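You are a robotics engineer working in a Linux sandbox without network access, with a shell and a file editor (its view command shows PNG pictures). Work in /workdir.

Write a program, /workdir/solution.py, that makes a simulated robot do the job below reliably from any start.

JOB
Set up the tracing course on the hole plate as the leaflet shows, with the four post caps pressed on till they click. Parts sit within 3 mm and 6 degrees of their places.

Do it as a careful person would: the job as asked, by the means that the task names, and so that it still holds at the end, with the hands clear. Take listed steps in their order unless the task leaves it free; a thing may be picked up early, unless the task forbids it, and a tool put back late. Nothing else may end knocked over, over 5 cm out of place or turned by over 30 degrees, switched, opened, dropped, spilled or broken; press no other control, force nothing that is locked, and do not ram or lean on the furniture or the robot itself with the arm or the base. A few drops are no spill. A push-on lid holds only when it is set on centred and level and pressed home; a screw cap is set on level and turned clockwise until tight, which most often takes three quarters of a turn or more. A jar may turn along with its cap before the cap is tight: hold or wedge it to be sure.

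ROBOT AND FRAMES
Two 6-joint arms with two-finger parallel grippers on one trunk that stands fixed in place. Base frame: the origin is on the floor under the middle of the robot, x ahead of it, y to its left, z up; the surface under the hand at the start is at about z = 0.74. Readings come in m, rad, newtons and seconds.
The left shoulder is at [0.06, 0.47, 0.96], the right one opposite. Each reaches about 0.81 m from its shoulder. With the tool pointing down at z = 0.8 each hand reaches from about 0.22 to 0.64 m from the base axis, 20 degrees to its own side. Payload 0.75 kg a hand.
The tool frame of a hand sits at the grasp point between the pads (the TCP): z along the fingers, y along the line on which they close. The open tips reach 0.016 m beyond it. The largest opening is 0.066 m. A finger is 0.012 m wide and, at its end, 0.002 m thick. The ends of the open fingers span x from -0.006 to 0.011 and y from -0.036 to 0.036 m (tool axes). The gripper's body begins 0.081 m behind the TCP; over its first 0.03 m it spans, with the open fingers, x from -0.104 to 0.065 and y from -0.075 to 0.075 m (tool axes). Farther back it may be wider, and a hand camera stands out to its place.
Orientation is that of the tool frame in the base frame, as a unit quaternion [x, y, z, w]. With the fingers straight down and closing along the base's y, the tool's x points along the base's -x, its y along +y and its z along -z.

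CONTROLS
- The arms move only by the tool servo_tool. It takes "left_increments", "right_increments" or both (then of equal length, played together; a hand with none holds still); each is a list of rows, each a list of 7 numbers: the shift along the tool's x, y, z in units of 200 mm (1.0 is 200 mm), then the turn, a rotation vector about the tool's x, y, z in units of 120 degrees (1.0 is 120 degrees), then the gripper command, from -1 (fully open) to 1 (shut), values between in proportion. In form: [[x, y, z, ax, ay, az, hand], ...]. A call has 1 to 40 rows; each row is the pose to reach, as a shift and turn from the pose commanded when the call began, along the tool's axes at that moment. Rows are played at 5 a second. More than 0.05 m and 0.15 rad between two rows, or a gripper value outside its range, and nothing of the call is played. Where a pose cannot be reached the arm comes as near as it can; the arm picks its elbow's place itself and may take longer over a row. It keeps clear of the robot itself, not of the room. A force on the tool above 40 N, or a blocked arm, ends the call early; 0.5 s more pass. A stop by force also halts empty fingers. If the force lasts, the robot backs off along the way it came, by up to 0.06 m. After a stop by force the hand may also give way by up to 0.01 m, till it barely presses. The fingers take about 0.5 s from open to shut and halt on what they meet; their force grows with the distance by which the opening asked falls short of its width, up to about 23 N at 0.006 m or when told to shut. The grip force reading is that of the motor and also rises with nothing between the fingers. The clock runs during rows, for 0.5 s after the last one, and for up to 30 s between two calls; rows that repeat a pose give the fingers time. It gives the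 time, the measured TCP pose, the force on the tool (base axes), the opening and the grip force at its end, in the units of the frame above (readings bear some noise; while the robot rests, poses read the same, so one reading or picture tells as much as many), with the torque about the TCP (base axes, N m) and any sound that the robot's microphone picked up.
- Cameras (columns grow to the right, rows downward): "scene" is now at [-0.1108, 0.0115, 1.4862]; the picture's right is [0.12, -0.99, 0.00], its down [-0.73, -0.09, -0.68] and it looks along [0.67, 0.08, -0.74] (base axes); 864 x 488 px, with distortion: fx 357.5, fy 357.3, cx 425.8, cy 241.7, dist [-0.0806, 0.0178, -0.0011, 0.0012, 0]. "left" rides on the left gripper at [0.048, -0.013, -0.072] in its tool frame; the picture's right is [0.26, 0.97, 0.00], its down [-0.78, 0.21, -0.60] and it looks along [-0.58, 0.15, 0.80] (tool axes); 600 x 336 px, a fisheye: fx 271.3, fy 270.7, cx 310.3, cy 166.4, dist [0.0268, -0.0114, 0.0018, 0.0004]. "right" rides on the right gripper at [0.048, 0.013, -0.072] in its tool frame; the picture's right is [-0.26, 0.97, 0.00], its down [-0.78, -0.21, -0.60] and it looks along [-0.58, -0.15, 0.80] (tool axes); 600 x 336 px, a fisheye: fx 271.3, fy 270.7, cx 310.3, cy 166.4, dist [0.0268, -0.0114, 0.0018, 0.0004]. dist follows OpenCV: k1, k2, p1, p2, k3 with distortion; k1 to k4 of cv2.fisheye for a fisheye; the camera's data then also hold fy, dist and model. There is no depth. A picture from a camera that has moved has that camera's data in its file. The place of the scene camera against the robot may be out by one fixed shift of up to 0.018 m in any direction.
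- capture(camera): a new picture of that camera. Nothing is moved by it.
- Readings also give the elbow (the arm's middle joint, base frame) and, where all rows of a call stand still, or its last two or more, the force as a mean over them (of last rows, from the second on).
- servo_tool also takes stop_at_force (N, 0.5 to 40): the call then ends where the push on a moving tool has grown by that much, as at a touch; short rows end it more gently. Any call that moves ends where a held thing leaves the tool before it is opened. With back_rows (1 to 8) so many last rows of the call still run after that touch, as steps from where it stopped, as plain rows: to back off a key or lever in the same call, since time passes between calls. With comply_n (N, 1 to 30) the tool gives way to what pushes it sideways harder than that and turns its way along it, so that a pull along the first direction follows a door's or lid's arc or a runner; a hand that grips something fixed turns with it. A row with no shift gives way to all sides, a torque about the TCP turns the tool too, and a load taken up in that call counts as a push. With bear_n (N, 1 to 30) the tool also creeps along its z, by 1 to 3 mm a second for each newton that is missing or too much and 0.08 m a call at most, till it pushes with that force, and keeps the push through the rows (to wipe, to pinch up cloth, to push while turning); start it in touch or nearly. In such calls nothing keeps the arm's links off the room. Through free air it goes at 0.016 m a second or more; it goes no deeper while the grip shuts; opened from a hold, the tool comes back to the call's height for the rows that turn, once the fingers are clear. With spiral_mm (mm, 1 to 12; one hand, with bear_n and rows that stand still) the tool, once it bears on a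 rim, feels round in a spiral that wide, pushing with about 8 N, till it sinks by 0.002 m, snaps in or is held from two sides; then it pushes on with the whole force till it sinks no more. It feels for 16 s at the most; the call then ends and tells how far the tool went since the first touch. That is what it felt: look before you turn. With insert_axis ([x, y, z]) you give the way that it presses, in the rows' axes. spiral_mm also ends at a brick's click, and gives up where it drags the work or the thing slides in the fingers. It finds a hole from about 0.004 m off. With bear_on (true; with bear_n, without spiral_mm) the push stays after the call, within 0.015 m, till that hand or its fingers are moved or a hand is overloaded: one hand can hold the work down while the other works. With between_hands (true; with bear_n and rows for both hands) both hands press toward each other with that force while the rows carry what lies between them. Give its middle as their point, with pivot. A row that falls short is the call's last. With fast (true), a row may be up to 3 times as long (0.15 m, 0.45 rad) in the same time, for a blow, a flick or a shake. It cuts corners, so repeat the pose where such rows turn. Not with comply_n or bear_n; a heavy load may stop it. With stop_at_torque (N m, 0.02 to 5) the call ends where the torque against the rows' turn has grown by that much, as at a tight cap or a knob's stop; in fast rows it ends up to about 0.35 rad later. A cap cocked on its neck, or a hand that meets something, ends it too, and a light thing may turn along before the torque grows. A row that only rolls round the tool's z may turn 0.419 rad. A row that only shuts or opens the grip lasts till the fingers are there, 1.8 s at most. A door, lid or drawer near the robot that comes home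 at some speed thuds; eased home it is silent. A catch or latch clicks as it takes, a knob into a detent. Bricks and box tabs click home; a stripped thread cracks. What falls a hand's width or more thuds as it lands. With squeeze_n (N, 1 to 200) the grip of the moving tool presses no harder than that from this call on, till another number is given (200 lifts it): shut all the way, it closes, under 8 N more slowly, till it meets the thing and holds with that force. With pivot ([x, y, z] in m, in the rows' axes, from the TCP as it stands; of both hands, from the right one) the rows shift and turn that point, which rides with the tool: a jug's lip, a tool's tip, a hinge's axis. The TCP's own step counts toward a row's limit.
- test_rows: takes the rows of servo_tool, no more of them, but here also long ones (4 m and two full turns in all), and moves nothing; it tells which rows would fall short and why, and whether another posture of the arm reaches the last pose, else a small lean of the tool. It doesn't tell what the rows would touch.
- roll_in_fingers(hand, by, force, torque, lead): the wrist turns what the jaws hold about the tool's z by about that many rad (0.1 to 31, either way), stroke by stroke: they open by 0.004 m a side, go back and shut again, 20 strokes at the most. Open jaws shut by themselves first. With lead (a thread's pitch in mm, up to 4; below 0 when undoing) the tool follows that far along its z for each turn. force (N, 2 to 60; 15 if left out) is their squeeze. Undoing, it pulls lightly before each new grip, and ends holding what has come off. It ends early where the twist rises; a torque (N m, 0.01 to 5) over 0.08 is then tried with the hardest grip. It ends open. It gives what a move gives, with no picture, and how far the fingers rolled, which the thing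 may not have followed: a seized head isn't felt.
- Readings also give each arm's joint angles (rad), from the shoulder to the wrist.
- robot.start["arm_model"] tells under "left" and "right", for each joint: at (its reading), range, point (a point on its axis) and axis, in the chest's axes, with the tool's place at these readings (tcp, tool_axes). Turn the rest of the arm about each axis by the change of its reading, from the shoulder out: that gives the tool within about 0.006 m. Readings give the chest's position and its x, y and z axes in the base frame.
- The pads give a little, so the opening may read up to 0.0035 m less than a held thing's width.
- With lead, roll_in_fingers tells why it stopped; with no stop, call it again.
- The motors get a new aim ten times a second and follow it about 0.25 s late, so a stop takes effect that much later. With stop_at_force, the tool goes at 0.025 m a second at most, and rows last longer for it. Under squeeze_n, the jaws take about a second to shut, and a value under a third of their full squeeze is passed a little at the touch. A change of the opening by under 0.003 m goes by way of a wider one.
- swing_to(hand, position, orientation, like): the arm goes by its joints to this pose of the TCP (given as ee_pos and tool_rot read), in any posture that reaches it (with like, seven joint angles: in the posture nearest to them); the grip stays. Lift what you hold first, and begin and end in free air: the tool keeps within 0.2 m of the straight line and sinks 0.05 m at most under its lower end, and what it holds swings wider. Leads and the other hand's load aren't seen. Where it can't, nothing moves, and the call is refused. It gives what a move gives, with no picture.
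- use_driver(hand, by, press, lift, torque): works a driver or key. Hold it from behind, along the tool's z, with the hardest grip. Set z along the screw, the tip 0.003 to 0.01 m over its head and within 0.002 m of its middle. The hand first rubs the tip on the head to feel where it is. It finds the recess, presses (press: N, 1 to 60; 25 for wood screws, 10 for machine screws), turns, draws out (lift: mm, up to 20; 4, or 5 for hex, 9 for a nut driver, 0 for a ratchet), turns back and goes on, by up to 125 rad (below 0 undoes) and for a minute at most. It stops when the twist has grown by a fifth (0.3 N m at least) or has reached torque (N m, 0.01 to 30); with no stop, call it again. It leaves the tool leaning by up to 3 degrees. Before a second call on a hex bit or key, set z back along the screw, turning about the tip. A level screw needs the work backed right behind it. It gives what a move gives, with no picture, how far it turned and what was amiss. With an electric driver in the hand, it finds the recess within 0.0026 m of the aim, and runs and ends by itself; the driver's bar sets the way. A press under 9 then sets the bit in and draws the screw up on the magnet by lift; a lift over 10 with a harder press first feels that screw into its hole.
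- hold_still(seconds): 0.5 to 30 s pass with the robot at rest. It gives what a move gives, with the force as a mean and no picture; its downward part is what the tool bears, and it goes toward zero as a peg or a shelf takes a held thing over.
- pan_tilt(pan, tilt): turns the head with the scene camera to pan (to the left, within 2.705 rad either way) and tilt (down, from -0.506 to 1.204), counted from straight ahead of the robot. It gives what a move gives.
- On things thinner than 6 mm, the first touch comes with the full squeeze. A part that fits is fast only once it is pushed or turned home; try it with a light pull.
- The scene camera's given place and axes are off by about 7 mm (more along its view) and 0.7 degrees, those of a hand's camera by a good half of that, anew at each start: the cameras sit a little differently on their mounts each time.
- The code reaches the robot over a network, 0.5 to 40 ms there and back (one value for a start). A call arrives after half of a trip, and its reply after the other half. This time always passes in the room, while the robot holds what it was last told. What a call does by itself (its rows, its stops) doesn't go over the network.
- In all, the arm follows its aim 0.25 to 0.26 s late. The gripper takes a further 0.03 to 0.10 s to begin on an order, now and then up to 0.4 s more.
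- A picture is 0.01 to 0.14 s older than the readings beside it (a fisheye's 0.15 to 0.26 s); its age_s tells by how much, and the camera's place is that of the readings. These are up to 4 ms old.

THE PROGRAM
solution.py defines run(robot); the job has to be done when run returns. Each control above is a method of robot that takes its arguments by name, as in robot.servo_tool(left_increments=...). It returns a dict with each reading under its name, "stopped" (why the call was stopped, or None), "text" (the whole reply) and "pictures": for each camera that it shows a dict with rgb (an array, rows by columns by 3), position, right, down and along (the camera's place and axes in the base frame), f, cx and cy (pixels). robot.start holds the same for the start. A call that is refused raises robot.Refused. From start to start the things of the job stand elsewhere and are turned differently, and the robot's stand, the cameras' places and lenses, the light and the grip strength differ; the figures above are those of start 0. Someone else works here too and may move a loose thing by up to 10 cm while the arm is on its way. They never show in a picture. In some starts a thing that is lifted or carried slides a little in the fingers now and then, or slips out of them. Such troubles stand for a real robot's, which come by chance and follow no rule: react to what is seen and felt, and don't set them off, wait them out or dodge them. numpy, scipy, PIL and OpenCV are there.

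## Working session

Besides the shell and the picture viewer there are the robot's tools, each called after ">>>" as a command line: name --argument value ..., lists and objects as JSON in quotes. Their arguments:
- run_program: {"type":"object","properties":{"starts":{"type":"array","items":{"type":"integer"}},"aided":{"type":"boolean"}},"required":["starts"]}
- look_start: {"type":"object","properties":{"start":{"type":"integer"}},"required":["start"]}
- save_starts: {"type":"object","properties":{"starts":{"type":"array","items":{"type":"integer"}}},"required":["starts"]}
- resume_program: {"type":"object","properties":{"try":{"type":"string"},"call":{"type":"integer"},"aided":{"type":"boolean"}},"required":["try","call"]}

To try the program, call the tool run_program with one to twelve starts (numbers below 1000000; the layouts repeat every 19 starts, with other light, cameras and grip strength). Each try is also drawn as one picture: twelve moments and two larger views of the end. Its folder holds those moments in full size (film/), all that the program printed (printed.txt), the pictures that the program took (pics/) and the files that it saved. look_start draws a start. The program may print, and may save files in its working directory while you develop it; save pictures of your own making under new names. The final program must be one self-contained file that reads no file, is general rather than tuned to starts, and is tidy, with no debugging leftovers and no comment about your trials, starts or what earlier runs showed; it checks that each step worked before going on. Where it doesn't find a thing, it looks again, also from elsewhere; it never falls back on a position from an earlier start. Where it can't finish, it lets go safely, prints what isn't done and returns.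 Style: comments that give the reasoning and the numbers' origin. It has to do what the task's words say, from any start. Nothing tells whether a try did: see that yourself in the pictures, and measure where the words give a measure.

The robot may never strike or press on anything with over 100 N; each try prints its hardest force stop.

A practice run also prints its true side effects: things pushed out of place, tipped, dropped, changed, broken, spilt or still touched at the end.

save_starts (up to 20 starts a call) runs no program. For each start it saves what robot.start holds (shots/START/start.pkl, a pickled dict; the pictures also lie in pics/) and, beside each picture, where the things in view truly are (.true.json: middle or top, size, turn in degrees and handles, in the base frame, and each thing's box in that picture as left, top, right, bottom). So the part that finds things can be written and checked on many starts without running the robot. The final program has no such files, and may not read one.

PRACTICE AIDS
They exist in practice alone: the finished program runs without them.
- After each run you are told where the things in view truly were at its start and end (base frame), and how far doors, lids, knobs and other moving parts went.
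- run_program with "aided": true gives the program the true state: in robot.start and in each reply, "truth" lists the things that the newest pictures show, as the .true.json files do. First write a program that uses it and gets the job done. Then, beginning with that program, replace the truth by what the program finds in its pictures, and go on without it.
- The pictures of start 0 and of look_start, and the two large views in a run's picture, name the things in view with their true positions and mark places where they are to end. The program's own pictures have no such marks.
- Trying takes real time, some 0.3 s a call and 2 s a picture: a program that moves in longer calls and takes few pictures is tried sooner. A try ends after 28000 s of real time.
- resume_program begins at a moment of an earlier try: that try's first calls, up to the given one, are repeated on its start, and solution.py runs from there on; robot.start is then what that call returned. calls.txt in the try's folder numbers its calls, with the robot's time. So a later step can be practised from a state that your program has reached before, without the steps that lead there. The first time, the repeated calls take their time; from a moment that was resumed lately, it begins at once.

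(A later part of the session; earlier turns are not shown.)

```bash
cd /workdir/dev && cat src/70_search.py
```

```text
# ---------------------------------------------------------------- finding things

FOUND = 0.42        # likeness that makes a find worth going to; from afar true parts score 0.47 to 0.8
SURE = 0.55         # likeness that ends the search


def masked(view, parts):
    """The view with these parts left out."""
    view = copy.copy(view)
    for part in parts:
        view.free = view.free * (1 - paint(view, shape_at(part.kind, part.pose).pieces, part.pose))
    return view


def best_views(views, kind, pose, count):
    """The views that show a part at this pose best: whole and from near."""
    points = pose.to_world(kind.skin[::max(1, len(kind.skin) // 12)])
    merit = np.array([np.mean(view.shows(view.project(points))) ** 2 / np.linalg.norm(pose.p - view.pose.p)
                      for view in views])
    return [views[k] for k in np.argsort(-merit)[:count] if merit[k] > max(0.45 * merit.max(), 1.2)]


def score_grid(views, kind, pose, reach, step):
    """Level shifts within reach and a part's likeness at each, as a mean over the views.

    The views disagree by a millimetre or two, so each counts with its best score one step around.
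    """
    count = int(round(reach / step))
    shifts = level_grid(*[(-count * step, (count + 0.5) * step)] * 2, 0, step)
    total, weight = 0, 0.02 if len(views) == 1 else 0.05
    for view in views:
        score, seen = (x.reshape(shifts.shape[:2]) for x in likeness(view, kind, pose, shifts.reshape(-1, 3)))
        total = total + seen * (0.7 * cv2.dilate(score, np.ones((3, 3))) + 0.3 * score)
        weight = weight + seen
    return shifts.reshape(-1, 3), (np.zeros(shifts.shape[:2]) + total / weight).ravel()


def score_at(views, kind, pose):
    return score_grid(views, kind, pose, 0.6 * MM, 0.6 * MM)[1].max()


def play(kind, pose):
    """How far a resting part may be from a first guess: shifts and turns along its own axes."""
    vertical = np.abs(pose.R[2])
    if kind.family == 'contour':        # it may lie askew across the board's blocks
        return np.r_[(6 - 2 * vertical) * MM, ([1, 2, 1] + 5 * vertical) * DEG]
    if vertical[2] > 0.9:
        return np.array([4 * MM, 4 * MM, 1.2 * MM, 0, 0, 0])
    return np.r_[(4 - 2.8 * vertical) * MM, (1 + 9 * vertical[:2]) * DEG, 0]


def hollowness(views, point, axes):
    """Evidence from all views that a cap's end, with its middle here and facing along the axes' z, has the hole.

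    The hole is about half as bright as the face round it; the closed end is even.
    """
    angles = np.linspace(0, 2 * np.pi, 12, endpoint=False)
    circle = np.c_[np.cos(angles), np.sin(angles)] @ axes[:, :2].T
    evidence = 0.0
    for view in views:
        sight = view.pose.p - point
        pixels = view.project(point + np.array([2, 5.5])[:, None, None] * MM * circle)
        if unit(sight) @ axes[:, 2] > 0.3 and view.shows(pixels).all():
            inner, outer = sample(view.grey, pixels)
            brightness = np.mean(np.sort(inner)[:6]) / (np.median(outer) + 1)
            evidence += (0.82 - brightness) * (sight @ axes[:, 2]) / (sight @ sight)
    return evidence


def hole_down(views, pose):
    """A cap's outline is much the same end for end, so its hole has to tell which end is which."""
    flipped = pose * Pose(CAP.height * UP, rot_y(np.pi))
    return max((pose, flipped), key=lambda way: hollowness(views, way.p, -way.R))


def refine(views, kind, pose, spread=None):
    """A part's pose fitted to the views, and its likeness there."""
    views = best_views(views, kind, pose, 3)
    if not views:
        return pose, 0.0
    reaches = (7, 5, 3, 2, 1.5) if kind.family == 'contour' else (3, 2, 1.5)
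    pose = fit_shape(views, shape_at(kind, pose), pose, play(kind, pose) if spread is None else spread, reaches)[0]
    return pose, score_at(views, kind, pose)


def climb(views, bench, kind, pose):
    """A contour that fell may rest on an edge or on other parts; its lean and height are found step by step."""
    views, middle, best = best_views(views, kind, pose, 3), Pose(0.02 * UP), 0.0
    steps = np.diag([0, 0, 7 * MM, 12 * DEG, 6 * DEG, 4 * DEG])[2:]
    for _ in range(8):
        trials = [pose.shifted(step[:3]) * middle * Pose(R=rot_vec(step[3:])) * middle.inv()
                  for step in np.r_[steps, -steps]]
        trials = [pose] + [trial for trial in trials if not bench.is_buried(kind, trial)]
        grids = [score_grid(views, kind, trial, 0.01, 2 * MM) for trial in trials]
        k = int(np.argmax([scores.max() for _, scores in grids]))
        shifts, scores = grids[k]
        if scores.max() < best + 0.01:
            break
        pose, best = trials[k].shifted(shifts[scores.argmax()]), scores.max()
    return pose


def resting_poses(kind, point, level, toppled):
    """The ways in which a part may stand or, if toppled, lie on a level with its middle over a point."""
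    x, y = point[:2]
    if kind.family == 'contour' and toppled:        # lying flat, it is on the wire's top at 9 degrees past level
        return [Pose([x, y, level + 0.012], rot_z(yaw * DEG) @ rot_vec([lean * DEG, 0, 0]))
                for lean in (99, 50, 8) for yaw in np.arange(0, 360, 7.5)]
    if kind.family == 'contour':
        lift = 4 * MM if level == DECK_Z else 0     # halfway between the board and its 8 mm blocks
        return [Pose([x, y, level + lift], rot_z(yaw)) for yaw in np.arange(0, 180, 7.5) * DEG]
    if toppled and kind is RING:                    # too flat to stay on its edge
        return []
    if not toppled:
        sunk = [PEG] if kind.pegged and level == DECK_Z else []
        return [Pose([x, y, level - depth]) for depth in sunk + [0]]
    axes = [rot_z(yaw) @ rot_y(np.pi / 2) for yaw in np.arange(0, 360, 15) * DEG]
    poses = [Pose(np.array([x, y, level + kind.width / 2]) - kind.middle * R[:, 2], R) for R in axes]
    return poses + ([Pose([x, y, level + kind.height], rot_y(np.pi))] if kind is CAP else [])


class Survey:
    """What a set of views shows of the bench. doubts are the finds that a closer look did not bear out."""

    RANGES = (0.17, 0.76), (-0.66, 0.52)        # in x and y: all that the hands can reach
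    STEP = 2.5 * MM

    def __init__(self, views, bench, doubts):
        self.views, self.bench, self.doubts = views, bench, doubts
        self.projections = {}
        empty = {hole for view in views for hole in plate_close_up(view, bench.plate)[1]}
        self.filled = bench.plate.to_world(np.delete(HOLE_POINTS, list(empty), axis=0))

    def is_filled(self, point):
        """Whether the plate's hole at this point shows as empty in none of the views."""
        return np.any(np.linalg.norm((self.filled - point)[:, :2], axis=1) < 0.01)

    def blobs(self, colour, z, smallest, agreement=0.45):
        """Patches of the level z that have a colour in most views, as their points; smallest is an area."""
        grid = level_grid(*self.RANGES, z, self.STEP)
        if z not in self.projections:
            pixels = [view.project(grid).astype(np.float32) for view in self.views]
            weights = [view.shows(at) / np.sum((grid - view.pose.p) ** 2, axis=2)
                       for view, at in zip(self.views, pixels)]
            self.projections[z] = pixels, np.float32(weights / (np.sum(weights, axis=0) + 1))
        share = sum(sample(view.patches(colour), at) * weight
                    for view, at, weight in zip(self.views, *self.projections[z]))
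        # The closing bridges the wire that crosses a contour's bar.
        mask = cv2.morphologyEx(np.uint8(share > agreement), cv2.MORPH_CLOSE, disc(1))
        count, labels, stats, _ = cv2.connectedComponentsWithStats(mask)
        return [grid[labels == k] for k in range(1, count) if stats[k, 4] * self.STEP ** 2 > smallest]

    def boards(self):
        found = []
        for points in self.blobs('wood', DECK_Z, 0.3 * BOARD_SIZE.prod(), 0.65):
            middle, size, angle = cv2.minAreaRect(np.float32(points[:, :2]))
            yaw = (angle + 90 * (size[1] > size[0]) + 90) % 180 - 90
            pose = Pose([*middle, DECK_Z], rot_z(yaw * DEG))
            near = [view for view in self.views if np.linalg.norm(view.pose.p - pose.p) < 0.42]
            spread = np.array([8 * MM, 8 * MM, 0, 0, 0, 3 * DEG])
            found.append(fit_shape(near, BOARD, pose, spread, (10, 8, 6, 4, 2))[0])
        return found

    def front_edge(self):
        """x of the table's front edge: the last long straight edge before the boards, else just before them."""
        decks = self.bench.decks
        limit = min(pose.p[0] - np.abs(pose.R[0, :2]) @ size / 2 for pose, size in decks[1:] or decks) - 0.02
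        grid = level_grid((self.RANGES[0][0], limit), (-0.45, 0.3), TABLE_Z, self.STEP)
        steps = np.full(grid.shape[:2], np.nan)
        for view in sorted(self.views, key=lambda view: -view.pose.p[0]):
            pixels = view.project(grid)
            grey = np.where(view.shows(pixels), np.log(sample(view.grey, pixels) + 10), np.nan)
            change = np.abs(np.roll(grey, 2, axis=0) - np.roll(grey, -2, axis=0))
            steps[2:-2] = np.where(np.isnan(change), steps, change)[2:-2]
        edges = np.nonzero(np.mean(np.nan_to_num(steps) > 0.12, axis=1) > 0.4)[0]
        return grid[edges[-1], 0, 0] if len(edges) else limit

    def patches(self, kind, merged):
        """Patches of a kind's colour and size, as (middle, level under it, how far from it the part may be).

        With merged, 40 mm cells of the patches that are too large: there the part may have run together
        with something of its colour, as steel does with the shaded edges of the decks.
        """
        bench, is_bar = self.bench, kind.family == 'contour'
        for level, z in ((TABLE_Z, 0.745 if is_bar else 0.752), (DECK_Z, 0.771)):
            def carried(feet):
                return on_deck(bench.decks, feet, 0.01) if level == DECK_Z else ~on_deck(bench.decks, feet, -0.005)

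            for points in self.blobs(kind.colour, z, (22 * MM if is_bar else 10 * MM) ** 2):
                middle, size, _ = cv2.minAreaRect(np.float32(points[:, :2]))
                middle = np.array([*middle, z]) if is_bar else points.mean(axis=0)
                feet = points if is_bar else middle[None]       # a bar may bridge the gap between two decks
                too_large = max(size) > (0.18 if is_bar else 0.085)
                if merged and too_large:
                    points = points[carried(points) & (points[:, 0] > bench.front)]
                    cells, counts = np.unique(np.round(points / 0.04), axis=0, return_counts=True)
                    yield from ((cell * 0.04, level, 0.022) for cell in cells[counts > 10])
                elif not merged and not too_large and carried(feet).any() and max(size) > 0.05 * is_bar:
                    # A bar may be partly hidden, and a tall part's patch trails away from the camera.
                    slack = (0.142 - min(max(size), 0.142)) / 2 if is_bar else 0.3 * max(max(size) - 0.02, 0)
                    yield middle, level, 0.008 + slack

    def leads(self, kind, toppled, merged):
        """Poses worth a closer look, as (poses about one point, reach, credit for being usual)."""
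        bench = self.bench
        leads = [(resting_poses(kind, point, level, toppled), reach, -0.15 * (point[0] < bench.front) - 0.1 * merged)
                 for point, level, reach in self.patches(kind, merged)]
        if merged:
            return leads
        if toppled:         # a post does not stand out from the plate, so all of that is searched
            return leads + [(resting_poses(kind, hole, DECK_Z, True), 0.02, 0)
                            for hole in bench.plate.to_world(HOLE_POINTS) if kind is POST]
        # Steel has no colour that gives it away, so its places on the boards are looked at in any case.
        homes = {POST: [(81, y, -14) for y in (-75, -25, 25, 75)], RING: [(-88, y, 0) for y in (-35, 35)]}.get(kind, [])
        leads += [([Pose(board.to_world(np.array(home) * MM))], 0.008 if kind is POST else 0.02, 0.08)
                  for board in bench.boards for home in homes]
        if kind.pegged:
            return leads + [([Pose(hole - PEG * UP)], 2 * MM, 0.12) for hole in self.filled]
        return leads + [([bench.place(step).shifted(rise * MM * UP) for rise in (0, 4, 8, 12)], 2 * MM, 0)
                        for step in COURSE if step.kind is kind]

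    def guesses(self, views, kind, leads):
        """The three likeliest poses of each lead, as (score, credit, part)."""
        for poses, reach, credit in leads:
            scored = []
            for pose in poses:
                best = best_views(views, kind, pose, 3)
                shifts, scores = score_grid(best, kind, pose, reach, max(2 * MM, reach / 12))
                pose = pose.shifted(shifts[scores.argmax()])
                if best_views(views, kind, pose, 1):
                    scored.append((scores.max() + credit, credit, Part(kind, pose)))
            yield from sorted(scored, key=lambda guess: -guess[0])[:3]

    def distrust(self, part):
        """What speaks against a find besides its likeness.

        A slight lean is rare and from afar fits about as well as none. Each closer look that failed
        here counts too, and more so if it was for a part that stood or lay like this one.
        """
        failed = [other for other in self.doubts if np.linalg.norm(part.middle - other.middle) < 0.02]
        alike = [other for other in failed if is_upright(other.pose) == is_upright(part.pose)]
        leans = is_level(part.pose, 13 * DEG) and not is_level(part.pose)
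        return 0.15 * self.bench.is_buried(part.kind, part.pose) + 0.08 * leans + 0.06 * len(failed) + 0.04 * len(alike)

    def find(self, kind, known, wanted):
        """Up to wanted parts of this kind apart from the known ones."""
        found = []

        def is_new(part, others):
            if self.bench.on_stems(kind, part.pose):
                others = [other for other in others if other.kind is kind]
            return all(other.kind.shape.distance(other.pose.to_local([part.middle]))[0] > 3 * MM for other in others)

        for merged, toppled in itertools.product((False, True), repeat=2):
            # What lies low may be half hidden by the parts that stand round it.
            clear = [masked(view, known if toppled else []) for view in self.views]
            leads = self.leads(kind, toppled, merged)
            if toppled and kind.family == 'contour':        # the masks raise all scores, so it is judged anew
                leads += [([part.pose], 2 * MM, 0) for _, part in found if is_level(part.pose)]
            guesses = [guess for guess in self.guesses(clear, kind, leads) if is_new(guess[2], known)]
            for _, credit, part in sorted(guesses, key=lambda guess: -guess[0])[:3 * wanted + 5]:
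                if toppled and kind.family == 'contour' and not is_level(part.pose):
                    part.pose = climb(clear, self.bench, kind, part.pose)
                part.pose, score = refine(clear, kind, part.pose)
                if kind is CAP and not self.bench.on_stems(kind, part.pose):
                    part.pose = hole_down(clear, part.pose)
                    score += 0.03 * np.clip(hollowness(clear, part.pose.p, -part.pose.R), 0, 1)
                if score + credit > FOUND:
                    found.append((score + credit - self.distrust(part), part))
            chosen = []
            for score, part in sorted(found, key=lambda entry: -entry[0]):
                if is_new(part, known + [other for _, other in chosen]):
                    chosen.append((score, part))
            # A pin or a cap may look upright from afar when it lies, so that is always tried too.
            enough = FOUND if toppled else np.inf if kind.family in ('pin', 'cap') else SURE
            if sum(score > enough for score, _ in chosen) >= wanted:
                break
        return [part for _, part in chosen[:wanted]]
```

```bash
cd /workdir/dev && sed -n 1,270p src/80_work.py
```

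```text
# ---------------------------------------------------------------- looking round

def facing(side, point, tilt, turn=0.0):
    """Tool axes that lean by tilt away from the shoulder towards a point, turned by turn."""
    return tool_axes(heading(point - shoulder(side)) + turn, tilt)


def vantage(arm, point, distance):
    """A comfortable pose from which the hand's camera has a point in front of the fingers."""
    for tilt in (0, -0.15, 0.15, -0.3, 0.3, 0.45, 0.6, 0.75):
        axes = facing(arm.side, point, tilt)
        sight = axes @ unit([-0.28, -0.08 * SIDES[arm.side], 0.96])
        tool = Pose(point - distance * sight - axes @ arm.cal.mount.p, axes)
        tool = tool.shifted(1.02 * inward(tool))
        if strain(arm.cal, tool) < 0.8:
            break
    return tool


class Lookout:
    """Gets to know the arms and the bench."""

    # Tilt, turn and distance of the views that calibrate an arm; between them all joints move.
    CALIBRATION_VIEWS = [(0.1, 0, 0.22), (0.0, -0.9, 0.14), (0.45, -0.6, 0.12), (0.5, 0, 0.25),
                         (0.45, 0.6, 0.12), (0.0, 0.9, 0.14), (-0.25, 0, 0.16), (0.25, 0, 0.1)]
    # In front of the fingers a view covers 0.15 m by 0.5 m, so these show all that is in reach twice.
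    SWEEP = {side: [(x, ys[0]) for x in (0.27, 0.39, 0.51, 0.62)] + [(x, ys[1]) for x in (0.59, 0.48, 0.37, 0.25)]
             for side, ys in (('right', (-0.43, -0.2)), ('left', (0.3, 0.05)))}

    def __init__(self, robot):
        self.robot = robot
        self.arms = {side: Arm(robot, side) for side in SIDES}
        self.bench = None
        self.doubts = []            # finds that a closer look did not bear out

    @property
    def height(self):
        return self.bench.safe_height() if self.bench else 0.87

    def use(self, side):
        """One arm works at a time, with the other one parked."""
        for other in self.arms.values():
            if other.side != side:
                other.park(self.height)
        return self.arms.get(side)

    def plate_from_afar(self):
        """The plate to within a few centimetres, by the head's camera."""
        self.use(None)
        for pan, tilt in ((-0.1, 0.9), (0.25, 0.75), (-0.4, 1.05)):
            self.robot.pan_tilt(pan=pan, tilt=tilt)
            picture = self.robot.capture(camera='scene')['pictures']['scene']
            plate = find_plate(View(picture, given_camera(picture)))
            if plate is not None:
                return plate
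        raise Mishap('the hole plate is not to be seen')

    def circle(self, arm, plate):
        """Views of the plate from all round, each with the arm's motor angles."""
        for tilt, turn, distance in self.CALIBRATION_VIEWS:
            axes = facing(arm.side, plate.p, tilt, turn)
            tool = Pose(plate.p - distance * axes @ arm.cal.mount.R[:, 2], axes)
            tool.p[2] = max(tool.p[2], 0.89)
            for _ in range(30):
                if strain(arm.cal, tool) > 1:
                    tool.p += 0.01 * unit((shoulder(arm.side) - tool.p) * [1, 1, 0])
            arm.travel(tool, self.height)
            yield arm.look(), arm.q

    def calibrate(self):
        """Both hands look at the plate's holes; that gives their errors and its place."""
        plate, sightings, views = self.plate_from_afar(), [], []
        for side, arm in self.arms.items():
            arm.cal = Calibration(side)
        for side in SIDES:
            arm, count = self.use(side), 0
            shots = [(match_holes(view, plate, 0.08), view, q) for view, q in self.circle(arm, plate)]
            # The pattern repeats, so the view with most of it comes first; the others then have to agree.
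            for match, view, q in sorted(shots, key=lambda shot: -len(shot[0][0]) if shot[0] else 0):
                view.pose = arm.cal.tool(q) * arm.cal.mount
                match = match_holes(view, plate, 0.025) if count else match
                if match and (count == 0 or np.linalg.norm(match[2].p - view.pose.p) < 0.025):
                    sightings.append((side, q, plate.inv() * match[2]))
                    views.append(view)
                    plate, count = calibrate(self.arms, plate, sightings), count + 1
            if count < 5 or np.abs(arm.cal.x / Calibration.SPREAD).max() > 4.5:
                raise Mishap(f'the {side} hand does not make out the holes of the plate')
        for view, (_, _, camera) in zip(views, sightings):
            view.pose = plate * camera
        self.bench = Bench(right_way_round(views, plate))

    def sweep(self, shift, thorough):
        """Views of the whole bench; if thorough, also near ones of the plate and of the latest doubtful finds."""
        near = [part.middle for part in self.doubts[-2:]]
        near += list(self.bench.plate.to_world([(x, y, 0) for x in (-0.09, 0, 0.09) for y in (-0.05, 0.05)]))
        views = []
        for side in sorted(SIDES, key=lambda side: self.arms[side].parked):
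            arm = self.use(side)
            tools = [vantage(arm, np.array([x, y, TABLE_Z]) + shift, 0.28) for x, y in self.SWEEP[side]]
            for point in near:
                tool = arm.backed_off(vantage(arm, point + shift / 4, 0.16), self.height)
                if thorough and (point[1] > 0) == (side == 'left') and strain(arm.cal, tool) < np.inf:
                    tools.append(tool)
            for tool in tools:
                arm.travel(tool, self.height)
                views.append(arm.look())
        return views

    def follow_plate(self, views):
        """Finds the plate in these views; if it is far from where it was, the head's camera helps."""
        bench = self.bench
        near = sorted(views, key=lambda view: np.linalg.norm(view.pose.p + [0.1, 0, 0] - bench.plate.p))[:6]
        for far in (False, True):
            guess = self.plate_from_afar() if far else bench.plate
            found = [plate for plate in (plate_in(view, guess, 0.05) for view in near) if plate is not None]
            for plate in found:
                if sum(np.linalg.norm(plate.p - other.p) < 6 * MM for other in found) > max(1, len(found) / 2):
                    return bench.move_plate(right_way_round(near, plate) if far else plate)
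        raise Mishap('the hole plate is not to be seen')

    def survey(self, shift=np.zeros(3), thorough=False):
        """Looks the whole bench over: checks the loose parts known so far and seeks the others."""
        bench, views = self.bench, self.sweep(shift, thorough)
        self.follow_plate(views)
        survey = Survey(views, bench, self.doubts)
        bench.boards = survey.boards()
        bench.front = survey.front_edge()
        for part in list(bench.parts):
            if bench.on_plate(part.pose) and part.kind.pegged and bench.socket(part.kind, part.pose):
                if not survey.is_filled(part.pose.p):
                    bench.parts.remove(part)
            elif part.step is None and not bench.on_stems(part.kind, part.pose):
                part.pose, score = refine(views, part.kind, part.pose)
                if score < FOUND or part.kind is CAP:       # a cap that fell over would still fit its old pose
                    bench.parts.remove(part)
        # The steel parts come last, when all that could be taken for them is accounted for.
        for kind in (ARCH, WAVE, ZIGZAG, START_CONE, FINISH_CONE, BALL, TEACH, CAP, RING, POST):
            lacking = sum(step.kind is kind for step in COURSE) - sum(part.kind is kind for part in bench.parts)
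            if lacking:
                bench.parts += survey.find(kind, bench.parts, lacking)
        bench.complete()
        return survey


# ---------------------------------------------------------------- handling a part

EMPTY = 0.8 * MM    # shut on nothing, the fingers read less than this
SEEN = 0.38         # likeness that confirms a part where it is expected: it scores 0.5 to 0.8, bare ground under 0.3


def spot(view, kind, pose, reach):
    """A part's pose in one close view, if it is within reach of pose; else None."""
    guesses, fits = [pose], []
    if kind.pegged and not is_upright(pose):        # from afar it looks much the same end for end
        middle = pose.to_world(kind.middle * UP)
        guesses.append(Pose(middle, rot_z(np.pi)) * Pose(-middle) * pose)
    for guess in guesses:
        shifts, scores = score_grid([view], kind, guess, reach, 1.2 * MM)
        guess = guess.shifted(shifts[np.argmax(scores - 0.05 * np.sum(shifts ** 2, axis=1) / reach ** 2)])
        spread = play(kind, guess) * ([0.5, 0.5, 0.4, 1, 1, 0.4] if kind.family == 'contour' else 0.6)
        # A low view misjudges distance and height together, and close up 3 mm are 10 pixels. So a second
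        # fit seeks the edges farther out; it has to be clearly better to count.
        for reaches, handicap in (((4, 3, 2, 1.5), 0), ((14, 10, 7, 5, 3, 2, 1.5), 0.05)):
            fit = fit_shape([view], shape_at(kind, guess), guess, spread, reaches)[0]
            fits.append((score_at([view], kind, fit) - handicap, fit))
    score, pose = max(fits, key=lambda entry: entry[0])
    return pose if score > SEEN else None


def spot_in_hand(view, tool, kind, grip, held):
    """The pose of the held part in the tool's frame. It may have slid along the pads or swung between them.

    A cap or a ring is too squat to show a swing, and a wire leaves a contour some play in all ways.
    """
    squat, best = kind.height < 0.02, (-np.inf, held)
    slides = level_grid((-7 * MM, 7.5 * MM), (-10 * MM, 10.5 * MM), 0, 1 * MM).reshape(-1, 3)[:, [0, 2, 1]]
    # A slide along the line of sight hardly shows, so it takes more to make us believe in one.
    lengths = np.linalg.norm(slides, axis=1) + np.abs(slides @ unit(PAD - tool.to_local(view.pose.p)))
    swings = [0] if squat else [0, 4, -4, 8, -8, 13, -13, 18, -18]
    for swing, twist in np.array(list(itertools.product(swings, [0, 5, -5] if grip.on_wire else [0]))) * DEG:
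        swung = Pose(PAD, rot_y(swing)) * Pose(-PAD) * held * Pose(grip.pad, rot_z(twist)) * Pose(-grip.pad)
        scores = likeness(view, kind, tool * swung, slides @ tool.R.T)[0]
        scores -= 0.01 * lengths / MM + 0.025 * np.sqrt((abs(swing) + abs(twist)) / (4 * DEG))
        if scores.max() > best[0]:
            best = (scores.max(), swung.shifted(slides[scores.argmax()]))
    spread = np.r_[1.5 * MM, 1.5 * MM, 1.2 * MM, 1.2 * DEG, (1 if squat else 3) * DEG,
                   1.2 * DEG * (kind.family == 'contour')]
    if grip.on_wire:
        spread *= [1.5, 2, 1, 2, 1, 2]
    return tool.inv() * fit_shape([view], kind.shape, tool * best[1], spread, (6, 4, 3, 2, 1.5))[0]


def levelled(pose):
    return Pose(pose.p, rot_z(heading(pose.R[:, 0])))


class Carry:
    """One leg of a part's way: picking it up, carrying it and putting it down."""

    def __init__(self, lookout, part, leg, step=None):
        self.bench, self.height, self.doubts = lookout.bench, lookout.height, lookout.doubts
        self.part, self.kind, self.leg, self.grip, self.step = part, part.kind, leg, leg.grip, step
        self.arm = lookout.use(leg.side)
        self.arm.clicked, self.arm.yaw_slack = False, (0.4 if part.kind.family == 'contour' else 2) * DEG
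        self.held = None            # the part's pose in the tool's frame
        self.aloft = False          # whether the part would fall if the fingers opened
        self.lens = None            # any view from this hand, to work out what others would show
        self.on_plate = self.bench.on_plate(leg.target)
        self.local = self.bench.plate.inv() * leg.target
        self.neighbours = self.bench.assembly(leg.target) if self.on_plate else None
        self.sink = self.bench.socket(self.kind, leg.target)        # from the first touch to the seat
        self.stir = 0 if self.kind.pegged else 2.2 * MM             # a peg that is stirred would drag the plate

    def forget(self, why):
        """Takes the part off the map, so that it is sought anew."""
        self.doubts.append(self.part)
        self.bench.parts.remove(self.part)
        raise Mishap(f'the {self.kind.name} {why}')

    def approach(self):
        """Puts the open fingers round the part; False if it has shifted enough to call for a new plan."""
        arm, leg, kind, grip = self.arm, self.leg, self.kind, self.grip.pose
        arm.travel(arm.backed_off(leg.source * grip, self.height), self.height, leg.openings[0])
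        self.lens = arm.look()
        pose = spot(self.lens, kind, leg.source, 0.01)
        if pose is None:
            self.forget('is not where it was')
        self.part.pose = pose
        if np.linalg.norm(pose.p - leg.source.p) > 6 * MM:
            return False
        arm.travel(self.grip.entry(pose * grip), self.height)
        if self.grip.on_wire:
            arm.line(self.grip.entry(pose * grip), 0.01)
        for _ in range(4):
            touched = arm.settle(pose * grip, PAD, 1.1 * MM)
            pose = spot(arm.look(), kind, pose, 4 * MM)
            if pose is None:
                self.forget('is not where it was')
            self.part.pose = pose
            off = arm.miss(pose * grip, PAD)[:3]
            if touched and -4 * MM < off[2] < 0:        # the tips are down on the board, not on the part
                off[2] = 0
            if np.all(np.abs(off @ arm.tool.R) < [2.2 * MM, 1.6 * MM, 2.5 * MM]):
                return True
        raise Mishap(f'the {kind.name} is not between the fingers')

    def take(self):
        """Closes the fingers; that centres the part between the pads and squares it to them."""
        arm, grip = self.arm, self.grip
        held = arm.tool.inv() * self.part.pose
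        axes = rot_y(heading((held.R @ grip.pose.R)[[2, 0], 2])) @ grip.pose.R.T
        self.held = Pose(held.to_world(grip.pad) * [1, 0, 1] - axes @ grip.pad, axes)
        arm.set_opening(0)
        if not self.is_firm():
            self.forget('was not there for the fingers to take')

    def is_firm(self):
        """The pads give, so the opening reads up to 3.5 mm less than the part's width."""
        return max(self.grip.width - 5 * MM, EMPTY) < self.arm.gap < self.grip.width + 2 * MM

    @property
    def swing(self):
        """How far the part is turned in the fingers from the planned grip."""
        return np.linalg.norm(vec_of(self.held.R @ self.grip.pose.R))

    def aim(self, seat, above=0.0):
        return seat.shifted(above * UP) * self.held.inv()
```

```bash
cd /workdir/dev && sed -n 271,540p src/80_work.py; cat dlog.py
```

```text
    def look(self):
        """Sees how the part sits in the hand; returns the view, with the part masked out."""
        arm = self.arm
        view = arm.look()
        if not self.is_firm():
            raise Mishap(f'the {self.kind.name} has slipped from the grip')
        self.held = spot_in_hand(view, arm.tool, self.kind, self.grip, self.held)
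        arm.load = self.held.to_world(self.kind.skin)
        if self.swing > 18 * DEG or score_at([view], self.kind, arm.tool * self.held) < SEEN - 0.13:
            raise Mishap(f'the {self.kind.name} does not sit in the fingers as it should')
        view.free[cv2.dilate(paint(view, self.kind.shape.pieces, arm.tool * self.held), disc(2)) > 0] = 0
        return view

    def by_neighbours(self, view, seat):
        """The seat as the parts already in place round it show it; None if they do not.

        A right fit finds over 0.4 of their outline, a wrong one under 0.3.
        """
        if self.neighbours is not None:
            spread = np.array([1.2 * MM, 1.2 * MM, 0.8 * MM, 0.2 * DEG, 0.2 * DEG, 0.3 * DEG])
            seat, found = fit_shape([view], self.neighbours, seat, spread, (5, 3, 2, 1.5))
            if found > 0.38:
                return seat
        return None

    def seat_in(self, view):
        """The seat by a close view, in which the plate's holes and parts show up the arm's last errors."""
        if not self.on_plate:
            return self.leg.target
        plate, holes = plate_close_up(view, self.bench.plate)
        seat = plate * self.local
        return levelled(seat.towards(self.by_neighbours(view, seat) or seat, 1 / (1 + len(holes) ** 2 / 5)))

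    def overviews(self, tool, part=None):
        """Safe poses near a tool pose; first those that show most holes of the plate, and the part if given."""
        arm, bench, lens = self.arm, self.bench, self.lens
        hand = paint(lens, fingers(arm.gap), lens.pose * arm.cal.mount.inv())
        if self.held is not None:
            hand |= paint(lens, self.kind.shape.pieces, lens.pose * arm.cal.mount.inv() * self.held)
        clear = np.uint8(cv2.dilate(hand, disc(10)) == 0)
        clear[:10] = 0
        holes = bench.plate.to_world(HOLE_POINTS)
        others = [other for other in bench.parts if bench.on_plate(other.pose) and other is not self.part]
        level = rot_z(heading(tool.R[:, 1]))
        ranked = []
        for across, back, rise in itertools.product((0, -0.04, 0.04), (0, -0.03, 0.03, 0.06), (0, 0.04)):
            pose = arm.backed_off(tool, bench.safe_height() + rise).shifted(level @ [across, back, 0])
            camera = within_reach(arm.side, pose) * arm.cal.mount
            seen = sample(clear, lens.project(holes, camera), cv2.INTER_NEAREST) > 0
            for other in others:
                seen &= ~other.kind.shape.hides(other.pose.to_local(holes), other.pose.to_local(camera.p))
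            merit = min(seen.sum(), 7) - 25 * np.linalg.norm([across, back, rise])
            if part is not None:
                skin = part.pose.to_world(part.kind.skin)
                merit += 12 * sample(clear, lens.project(skin, camera), cv2.INTER_NEAREST).mean()
            ranked.append((merit, pose))
        return [pose for _, pose in sorted(ranked, key=lambda entry: -entry[0])]

    def check_plate(self):
        """Makes sure from a safe height that the plate is still there, and follows small shifts of it."""
        bench, seat = self.bench, self.leg.target
        for tool in self.overviews(self.aim(seat))[:3]:
            self.arm.travel(tool, self.height)
            view = self.look()
            plate = plate_in(view, bench.plate, 0.025)
            if plate is None and self.by_neighbours(view, seat):
                return
            if plate is not None and np.linalg.norm((plate * self.local).p - seat.p) < 0.02:
                return bench.move_plate(plate)
        raise Mishap('the hole plate is not where it was')

    def bring(self):
        """Lifts the part and carries it to just above its seat; returns that seat."""
        arm, seat = self.arm, self.leg.target
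        self.aloft, arm.load = True, self.held.to_world(self.kind.skin)
        arm.line(arm.tool.shifted(0.024 * UP), 0.008)
        if self.on_plate:
            self.check_plate()
            seat = self.bench.plate * self.local
        arm.travel(self.aim(seat), self.height)
        arm.settle(self.aim(seat, self.sink + 0.012), self.held.p, 2.5 * MM)
        return self.seat_in(self.look())

    def ends(self, seat):
        """Where the held part's peg or holes are, in the seat's frame."""
        return (seat.inv() * self.arm.tool * self.held).to_world(self.kind.ends)

    def feel_in(self, seat, sink):
        """Lets the part down from just above its hole or stems; True if it gets a good way in."""
        arm = self.arm
        if self.kind.family != 'contour':
            arm.lower(self.aim(seat, sink - 6 * MM), self.held.p, 4, 5 * MM, self.stir)
            return arm.clicked or self.ends(seat)[0, 2] < sink - 3 * MM
        # A bar with one end on a tip swings in the fingers under 2 N, too little to feel, and from
        # 5 degrees on it binds on the other stem. So it goes down in small steps, watched by the camera.
        top, held_up = self.ends(seat)[:, 2].max(), False
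        for _ in range(14):
            if held_up:     # stirring frees the joints of their friction, and that lets the hand down too
                arm.nudge(self.aim(seat), self.held.p, 0.8 * MM, max(arm.bearing(), 0), self.stir)
            else:
                arm.nudge(self.aim(seat), self.held.p, 2.2 * MM)
            self.look()
            heights = self.ends(seat)[:, 2]
            if heights.max() < sink - 5 * MM:
                return True
            if np.ptp(heights) > 8 * MM or arm.bearing() > 7:
                break
            top, held_up = heights.max(), top - 0.8 * MM < heights.max() < sink + 3 * MM
        return False

    def press(self, seat):
        """Lowers the part till it rests; True if that is on its seat.

        Heights are known to about 2 mm, those of a bar's ends to 5 mm while the hand bears on it.
        """
        self.arm.lower(self.aim(seat, -2.5 * MM), self.held.p, 4, 6 * MM)
        if self.kind.family == 'contour':
            self.look()
        heights = self.ends(seat)[:, 2]
        return self.arm.clicked or heights.mean() < 4.5 * MM and heights.max() < 10 * MM

    def unbind(self):
        """Raises the low end of a bar that is askew on a stem; a straight pull would draw the post out.

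        The high end is kept 3 mm clear of its tip, or the bar would only swing on in the fingers.
        Returns whether there was any need.
        """
        pose = self.arm.tool * self.held
        skew = np.ptp(pose.to_world(self.kind.ends)[:, 2])
        if not is_upright(pose) or skew < 3 * MM:
            return False
        rise = min(skew / 2, DECK_Z + STEM_TOP - pose.p[2]) + 3 * MM
        self.arm.line(self.aim(levelled(pose), max(rise, 0)), 2 * MM)
        return True

    def thread(self, seat, sink, looking):
        """Gets a peg home in its hole or a part home on its stems; returns the seat as it was felt.

        The plate slides under a few newtons, so the part is never dragged over it: it is let down
        gently, and if it does not sink in it is lifted and tried at the likeliest place that is left.
        The chamfers catch a miss of about 1.5 mm, and the seat is mostly known that well.
        """
        arm, span = self.arm, np.arange(-15, 16) * 0.4 * MM
        # The errors that the seat may have: along x, along y, and a twist that moves a bar's ends apart in y.
        x, y, twist = np.meshgrid(span, span, span if self.kind.family == 'contour' else [0], indexing='ij')
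        chance = (1 + (x ** 2 + y ** 2 + 2 * twist ** 2) / (2.8 * MM) ** 2) ** -4
        for _ in range(10):
            best = np.unravel_index(gaussian_filter(chance, 2).argmax(), chance.shape)
            trial = seat * Pose([x[best], y[best], 0], rot_z(twist[best] / HOLE_SPAN))
            arm.settle(self.aim(trial, sink + 4 * MM), self.held.p, 1.3 * MM)
            if self.feel_in(trial, sink):
                felt = levelled(arm.tool * self.held)
                felt.p[2] = seat.p[2]
                if self.press(felt):
                    return felt
            for end, got in zip(self.kind.ends[:, 0], self.ends(seat)):
                miss = np.hypot(x + end - got[0], y + twist * end / HOLE_SPAN - got[1])
                if got[2] < min(sink, self.ends(seat)[:, 2].max()) - 3 * MM:        # this end went in
                    chance *= 0.2 + np.exp(-(miss / (2.2 * MM)) ** 2)
                else:       # it touched down about where it was aimed, and may have slid on from there
                    aimed = np.hypot(x - x[best], y - y[best] + (twist - twist[best]) * end / HOLE_SPAN)
                    chance *= 1 - 0.8 * np.exp(-(miss / (1.5 * MM)) ** 4)
                    chance *= 1 - 0.5 * np.exp(-(aimed / (1.3 * MM)) ** 2)
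            for _ in range(3):
                if self.unbind():
                    self.look()
            arm.line(self.aim(trial, sink + 0.012), 6 * MM)
            view = self.look()
            seat = self.seat_in(view) if looking else seat
            others = self.bench.points(without=self.part)
            if self.swing > 6 * DEG and tightness(self.bench, others, self.aim(seat), arm.gap) == np.inf:
                break
        raise Mishap(f'the {self.kind.name} does not go in')

    def click(self, seat):
        """Presses a cap on till it is heard to snap; that takes about 5 N if it is centred."""
        self.arm.lower(self.aim(seat, -8 * MM), self.held.p, 20, 4 * MM, self.stir)
        if self.arm.clicked:
            self.part.pose, self.part.step = self.bench.place(self.step), self.step

    def let_go(self, opening):
        arm = self.arm
        if arm.opening == 0:
            arm.relax()
            arm.set_opening(opening)
        arm.load, self.held = arm.load[:0], None
        entry = self.grip.entry(arm.tool)
        arm.line(entry, 0.01)
        arm.line(entry.shifted(0.015 * UP), 0.01)

    def inspect(self, tool):
        """Looks at the part that was put down from this pose of the tool; True if it is on its seat."""
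        arm, kind, bench = self.arm, self.kind, self.bench
        arm.travel(self.overviews(tool, self.part)[0], bench.safe_height())
        view = arm.look()
        if self.on_plate:
            bench.move_plate(plate_in(view, bench.plate, 0.015) or bench.plate)
        seat = self.seat_in(view)
        if not self.sink:
            pose = spot(view, kind, seat, 8 * MM)
            self.part.pose = pose or seat
            return pose is not None
        # In a hole or on stems it can only be too high. The camera tells a rise of 4 mm, though not by much.
        rises = np.arange(-2 * MM, self.sink + 4 * MM, 1 * MM)
        scores = np.array([score_at([view], kind, seat.shifted(rise * UP)) - 0.05 * (rise > 3.5 * MM)
                           for rise in rises])
        rise = rises[scores.argmax()] * (rises[scores.argmax()] > 3.5 * MM)
        self.part.pose = (bench.plate * self.local).shifted(rise * UP)
        return scores.max() > SEEN - 0.05 and rise == 0

    def run(self):
        if not self.approach():
            return
        self.take()
        part, seat = self.part, self.leg.target
        off = part.pose.p - seat.p
        if self.step and is_upright(part.pose) and np.hypot(*off[:2]) < 3 * MM and off[2] < self.sink - 3 * MM:
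            # It is in already and only has to be pressed home; a pull on a cap would draw out its post.
            seat = levelled(part.pose.shifted(-off[2] * UP))
            self.press(seat)
        elif self.sink:
            seat = self.thread(self.bring(), self.sink, True)
        else:
            seat = self.bring()
            self.arm.settle(self.aim(seat, 5 * MM), self.held.p, 1.5 * MM)
            self.press(seat)
        self.aloft, part.pose = False, seat
        if self.kind is CAP and self.step:
            self.click(seat)
        tool = self.arm.tool
        self.let_go(self.leg.openings[1])
        seated = self.inspect(tool)
        if self.step and (part.step if self.kind is CAP else seated):
            part.pose, part.step = self.bench.place(self.step), self.step
        elif self.step or not seated:
            raise Mishap(f'the {self.kind.name} is not home')

    def put_back(self):
        """Sets the part down by touch where it came from; one that has slipped may hang much lower."""
        arm, home = self.arm, self.part.pose
        sink, slack = self.bench.socket(self.kind, home), 0 if self.is_firm() else 0.065
        self.unbind()
        arm.travel(self.aim(home), self.height + slack)
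        if sink and not slack:
            arm.settle(self.aim(home, sink + 0.011), self.held.p, 3 * MM)
            self.thread(home, sink, False)
        else:
            arm.settle(self.aim(home, slack + 0.015), self.held.p, 3 * MM)
            arm.lower(self.aim(home, -2.5 * MM), self.held.p, 3, 6 * MM)

    def give_up(self):
        """After a mishap: what is still held is put back, and the hand is lifted clear."""
        arm = self.arm
        try:
            if self.aloft:
                arm.set_opening(0)
                if arm.gap > EMPTY:
                    self.put_back()
        finally:
            self.let_go(max(*self.leg.openings, self.kind.width + 9 * MM))
            arm.line(arm.raised(arm.tool, self.height), 0.015)


# ======== development logging (not part of the final program)
import pickle, sys, time, traceback
np.set_printoptions(precision=1, suppress=True, linewidth=200)
SHOTS=[]; EVENTS=[]; JOB=[None]; NOW={}
_log=open('log.txt','w')
def L(*a): print(*a,file=_log,flush=True)
def mm(v): return (np.asarray(v)/MM).round(1)
def PP(p): return None if p is None else (p.p.copy(),p.R.copy())
def wrapm(cls,name,after):
    f=getattr(cls,name)
    def g(self,*a,**k):
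        r=f(self,*a,**k); after(self,r,*a,**k); return r
    setattr(cls,name,g)
_View=View.__init__
def _vi(self,picture,pose,white=1.0): _View(self,picture,pose,white); self.pic=dict(picture,rgb=cv2.imencode('.jpg',np.asarray(picture['rgb'])[...,::-1],[1,97,cv2.IMWRITE_JPEG_SAMPLING_FACTOR,cv2.IMWRITE_JPEG_SAMPLING_FACTOR_444])[1]); self.white=white
View.__init__=_vi
def _look(a,v):
    v.n=len(SHOTS); SHOTS.append(dict(side=a.side,q=a.q,gap=a.gap,pic=v.pic,white=v.white,cam=PP(v.pose),tool=PP(a.tool),t=a.reply['t'],fits=[],tag=sys._getframe(2).f_code.co_name+':'+sys._getframe(3).f_code.co_name))
wrapm(Arm,'look',_look)
_take=Arm.take
def _t(self,reply):
    _take(self,reply)
    if reply is not self.robot.start:
        extra=[l for l in reply['text'].split('\n') if not l.startswith(('left_','right_','chest','head','t:','truth')) and 'joints allow' not in l and 'stops so far' not in l]
        if extra: L('      >>',round(reply['t'],1),extra)
Arm.take=_t
_spot=spot
def spot(view,kind,pose,reach):
    global SEEN
    keep=SEEN; SEEN=-1; r=_spot(view,kind,pose,reach); SEEN=keep; sc=score_grid([view],kind,r,0.6*MM,0.6*MM)[1].max()
    SHOTS[view.n]['fits'].append((kind.name,PP(r),PP(pose))); L(f'    #{view.n} spot',mm(r.p-pose.p),(vec_of(r.R@pose.R.T)/DEG).round(1),'%.2f'%sc)
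    return r if sc>SEEN else None
_sih=spot_in_hand
def spot_in_hand(view,tool,kind,grip,held):
    r=_sih(view,tool,kind,grip,held); d=held.inv()*r; SHOTS[view.n]['fits'].append((kind.name,PP(tool*r),PP(tool*held)))
    if sys._getframe(2).f_code.co_name=='feel_in':
        c=NOW['c']; S=NOW.get('seat',c.leg.target); E=(S.inv()*tool*r).to_world(kind.ends)/MM; E[:,2]-=c.sink/MM; E[:,0]-=[-60,60]
        FE.append('%s[%.1f,%.1f,%.1f;%.1f,%.1f|%.0f]'%('~'*NOW['stir'],E[:,0].mean(),*E[:,1],*E[:,2],c.arm.bearing())); NOW['n']=view.n; return r
    L(f'    #{view.n} inhand',mm(d.p),(vec_of(d.R)/DEG).round(1),'%.2f'%likeness(view,kind,tool*r,np.zeros((1,3)))[0][0],'gap',mm(NOW['c'].arm.gap)); return r
_pi=plate_in
def plate_in(view,plate,reach):
    r=_pi(view,plate,reach); L(f'    #{view.n} plate',None if r is None else (mm(r.p-plate.p)[:2],round(float(heading((plate.inv()*r).R[:,0])/DEG),2),len(hole_middles(view,view.pose,r)[0]))); return r
def _bn(c,r,view,seat): NOW['nb']=None if r is None else mm(r.p-seat.p)
wrapm(Carry,'by_neighbours',_bn)
def _si(c,r,view):
    if c.on_plate: L(f'    #{view.n} seat',mm(r.p-(c.bench.plate*c.local).p),'holes',len(hole_middles(view,view.pose,r*c.local.inv())[0]),'nb',NOW.get('nb')); SHOTS[view.n]['seat']=PP(r)
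    NOW['seat']=r
wrapm(Carry,'seat_in',_si)
TR=[]; NUDGES=[]; FE=[]
def _fe(c,r,seat,sink):
    if FE: L('      feel',r,'#%d'%NOW['n'],'aim',mm(NOW.get('seat',c.leg.target).to_local(seat.p))[:2],'swing %.0f'%(c.swing/DEG),' '.join(FE)); FE.clear(); TR.clear()
wrapm(Carry,'feel_in',_fe)
def _nd(a,r,goal,point,drop,force=0.0,stir=0):
    m=a.miss(goal,point); TR.append('%.1f,%.1f,%.1f|%.0f'%(*(-m[:3]/MM),a.bearing())+'~'*bool(stir)); NOW['stir']=bool(stir)
    NUDGES.append((a.side,sys._getframe(2).f_code.co_name,a.q,inverse(a.side,a.commanded),a.way.copy(),m,drop,force,a.reply[a.side+'_contact_force']))
wrapm(Arm,'nudge',_nd)
def _lw(a,r,goal,point,force,step,stir=0):
    who=sys._getframe(2).f_code.co_name; c=NOW['c']; P=a.tool*c.held; S=NOW.get('seat',c.leg.target); G=goal*c.held
    L(f'      {who} aim',S.R.T@mm(G.p-S.p),'got',S.R.T@mm(P.p-S.p),'sink',mm(c.sink),'rot',(vec_of(S.R.T@P.R)/DEG).round(1),'F',np.array(a.reply[a.side+'_contact_force']).round().astype(int),' '.join(TR)); TR.clear()
wrapm(Arm,'lower',_lw)
def _st(a,r,goal,point,slack):
    e=a.miss(goal,point)
    if r or len(TR)>4 or np.hypot(*e[:2])>slack or e[2]>2*slack or np.linalg.norm(e[3:5])>1.5*DEG: L("      settle touched" if r else "      settle rot",-e[3:]/DEG,' '.join(TR))
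    TR.clear()
wrapm(Arm,'settle',_st)
def _ci(c,r,lookout,part,leg,step=None):
    NOW['c']=c; NOW.pop('seat',None); a=c.arm; q=lambda P:(inverse(leg.side,P*leg.grip.pose)/DEG).round().astype(int)
    L(f"t={a.reply['t']:.0f} {step.name if step else 'stage '+part.kind.name} {leg.side} tilt {leg.grip.tilt/DEG:.0f} turn {heading(np.cross(leg.grip.pose.R[:,1],UP))/DEG:.0f} pad",mm(leg.grip.pad),'cost %.1f'%(leg.cost-LEG_COST),'from',mm(leg.source.p).round().astype(int),'to',mm(leg.target.p).round().astype(int),'q',q(leg.source),q(leg.target),'open',mm(leg.openings))
wrapm(Carry,'__init__',_ci)
def _in(c,r,tool):
    n=len(SHOTS)-1; SHOTS[n]['fits'].append((c.kind.name,PP(NOW.get('seat',c.part.pose)),PP(c.part.pose))); L(f'    #{n} check',r,mm(c.part.pose.p-c.leg.target.p))
wrapm(Carry,'inspect',_in)
_rf=refine
def refine(views,kind,pose,spread=None):
    r=_rf(views,kind,pose,spread)
    if sys._getframe(1).f_code.co_name=='review': L('    review',kind.name,'%.2f'%r[1])
    return r
_print=print
def print(*a,**k):
    if a and a[0]=='Looking again:' and not isinstance(a[1],Mishap): L(traceback.format_exc())
    _print(*a,**k)
def _sv(j,r,*a):
    b=j.bench; L('survey #%d'%len(SHOTS),'plate',mm(b.plate.p),round(heading(b.plate.R[:,0])/DEG,1),'front %.3f back %.3f'%(b.front,b.back),'boards',[(mm(x.p[:2]).tolist(),round(float(heading(x.R[:,0])/DEG))) for x in b.boards])
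    L('   ','; '.join('%s %s%s'%(p.kind.name[:6],mm(p.pose.p).round().astype(int).tolist(),'' if is_upright(p.pose) else 'L') for p in b.parts if p.step is None))
    EVENTS.append(dict(n=len(SHOTS),nv=len(r.views),plate=PP(b.plate),boards=[PP(x) for x in b.boards],front=b.front,parts=[(p.kind.name,PP(p.pose),p.step and COURSE.index(p.step)) for p in b.parts]))
wrapm(Lookout,'survey',_sv)
def _cal(j,r):
    for s,a in j.arms.items(): L(s,a.cal.x[:6]/DEG,mm(a.cal.x[6:9]),a.cal.x[9:]/DEG)
wrapm(Lookout,'calibrate',_cal)
wrapm(Lookout,'__init__',lambda j,r,robot: JOB.__setitem__(0,j))
_mi=Mishap.__init__
def _m(self,*a): _mi(self,*a); L('!! MISHAP',*a)
Mishap.__init__=_m
_run=run
def run(robot):
    t0=time.time()
    try: _run(robot)
    except BaseException: L(traceback.format_exc()); print(traceback.format_exc()[-400:])
    finally:
        j=JOB[0]; L('end t=%.0f real %.0f cpu %.0f'%(max(a.reply['t'] for a in j.arms.values()),time.time()-t0,time.process_time()))
        pickle.dump(dict(shots=SHOTS,events=EVENTS,nudges=NUDGES,cal={s:a.cal.x for s,a in j.arms.items()}),open('out.pkl','wb'))
```

```bash
cd /workdir/runs; ls 029_start124; for d in 029_start*; do echo $d snaps $(grep -c "snap" $d/log.txt) mishaps $(grep -c MISHAP $d/log.txt) thud $(grep -c thud $d/log.txt) $(tail -1 $d/log.txt); done; grep -n -B22 -A6 MISHAP 029_start118/log.txt | cut -c1-260
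```

```text
calls.txt
film.png
log.txt
out.pkl
printed.txt
solution.py
029_start118 snaps 4 mishaps 1 thud 0 end t=1383 real 2159 cpu 246
029_start119 snaps 4 mishaps 0 thud 0 end t=1320 real 2230 cpu 290
029_start120 snaps 4 mishaps 0 thud 0 end t=1064 real 1745 cpu 183
029_start123 snaps 4 mishaps 0 thud 0 end t=1271 real 1981 cpu 226
029_start124 snaps 4 mishaps 3 thud 0 end t=1818 real 3347 cpu 298
029_start126 snaps 4 mishaps 0 thud 0 end t=1099 real 2001 cpu 290
029_start127 snaps 4 mishaps 0 thud 0 end t=1126 real 1946 cpu 238
029_start128 snaps 4 mishaps 0 thud 0 end t=1184 real 2126 cpu 320
029_start129 snaps 4 mishaps 1 thud 0 end t=1740 real 2882 cpu 334
029_start149 snaps 4 mishaps 0 thud 0 end t=1387 real 2291 cpu 322
177-    #119 spot [ 0.4 -0.5 -0.1] [0. 0. 0.] 0.82
178-    #120 spot [-0.6  0.9  0.1] [0. 0. 0.] 0.72
179-    #121 inhand [ 1.1 -0.1 -0.8] [-0.1 -0.2 -0. ] 0.59 gap 17.7
180-    #121 plate (array([ 0.2, -0.3]), -0.18, 6)
181-    #122 inhand [-0.7  0.2  1.1] [-0.1  0.  -0. ] 0.64 gap 17.7
182-    #122 seat [-0.4  0.9 -0.9] holes 3 nb [-0.2  0.3 -0.9]
183-      feel_in aim [ 0.  0. 14.] got [-0.7 -0.6 12. ] sink 20.0 rot [-0.5  1.  -0.2] F [-9 -7  1] 0.8,0.4,8.4|2 0.3,0.1,2.7|1 -0.5,-0.8,-2.0|0
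184-      press aim [-0.7 -0.6 -2.5] got [ 0.1 -0.1  0. ] sink 20.0 rot [-0.7  1.  -0.2] F [-9 -6  8] 0.8,0.9,11.4|3 -1.3,-1.3,3.5|1 0.1,0.3,2.6|1 0.7,1.0,2.6|3 0.6,0.6,2.5|7
185-    #123 plate (array([-0.4,  0.2]), 0.09, 5)
186-    #123 seat [ 0.1  0.1 -0.5] holes 6 nb [-0.2 -0.3  0.1]
187-    #123 check True [-0.3 -0.2  0. ]
188-t=911 stage cap right tilt 10 turn 0 pad [ 0.  0. 10.] cost 0.4 from [ 382 -201  762] to [298 -55 740] q [ 40  26 112   0  32   0] [60 37 97  0 36  0] open [32. 32.]
189-    #124 spot [-0.4  0.1 -0. ] [0. 0. 0.] 0.74
190-    #125 spot [-0.4  1.1  0.1] [0. 0. 0.] 0.78
191-    #126 spot [ 0.2 -0.1  0.1] [0. 0. 0.] 0.80
192-    #127 inhand [ 0.6  0.  -0.8] [-0.3 -0.2 -0. ] 0.66 gap 16.9
193-      press aim [ 0.   0.  -2.5] got [2.3 0.2 0.2] sink 0.0 rot [-0.2 -0.4  0. ] F [-2 -4 13] 1.0,1.8,4.3|1 0.9,2.1,2.8|4 1.0,2.1,2.7|9
194-    #128 spot [2.4 0.5 0. ] [0. 0. 0.] 0.63
195-    #128 check True [2.4 0.5 0. ]
196-t=867 cap at E4 left tilt 20 turn 0 pad [ 0.  0. 12.] cost 0.4 from [300 -54 740] to [535  38 809] q [65 47 77  3 36 -7] [45 57 43 -9 62 28] open [32. 32.]
197-    #129 spot [-1.2 -0.1  0. ] [0. 0. 0.] 0.74
198-    #130 spot [-0.3  0.1 -0. ] [0. 0. 0.] 0.03
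199:!! MISHAP the cap is not where it was
200-    #137 plate (array([0.6, 0.3]), -0.01, 4)
201-    #136 plate (array([1.1, 0.2]), -0.01, 2)
202-    #144 plate (array([ 0.2, -0.1]), 0.08, 4)
203-    #145 plate (array([0.2, 0. ]), 0.03, 5)
204-    #135 plate (array([0.8, 0.3]), 0.02, 3)
205-    #143 plate (array([ 0.3, -0.8]), -0.07, 3)
```

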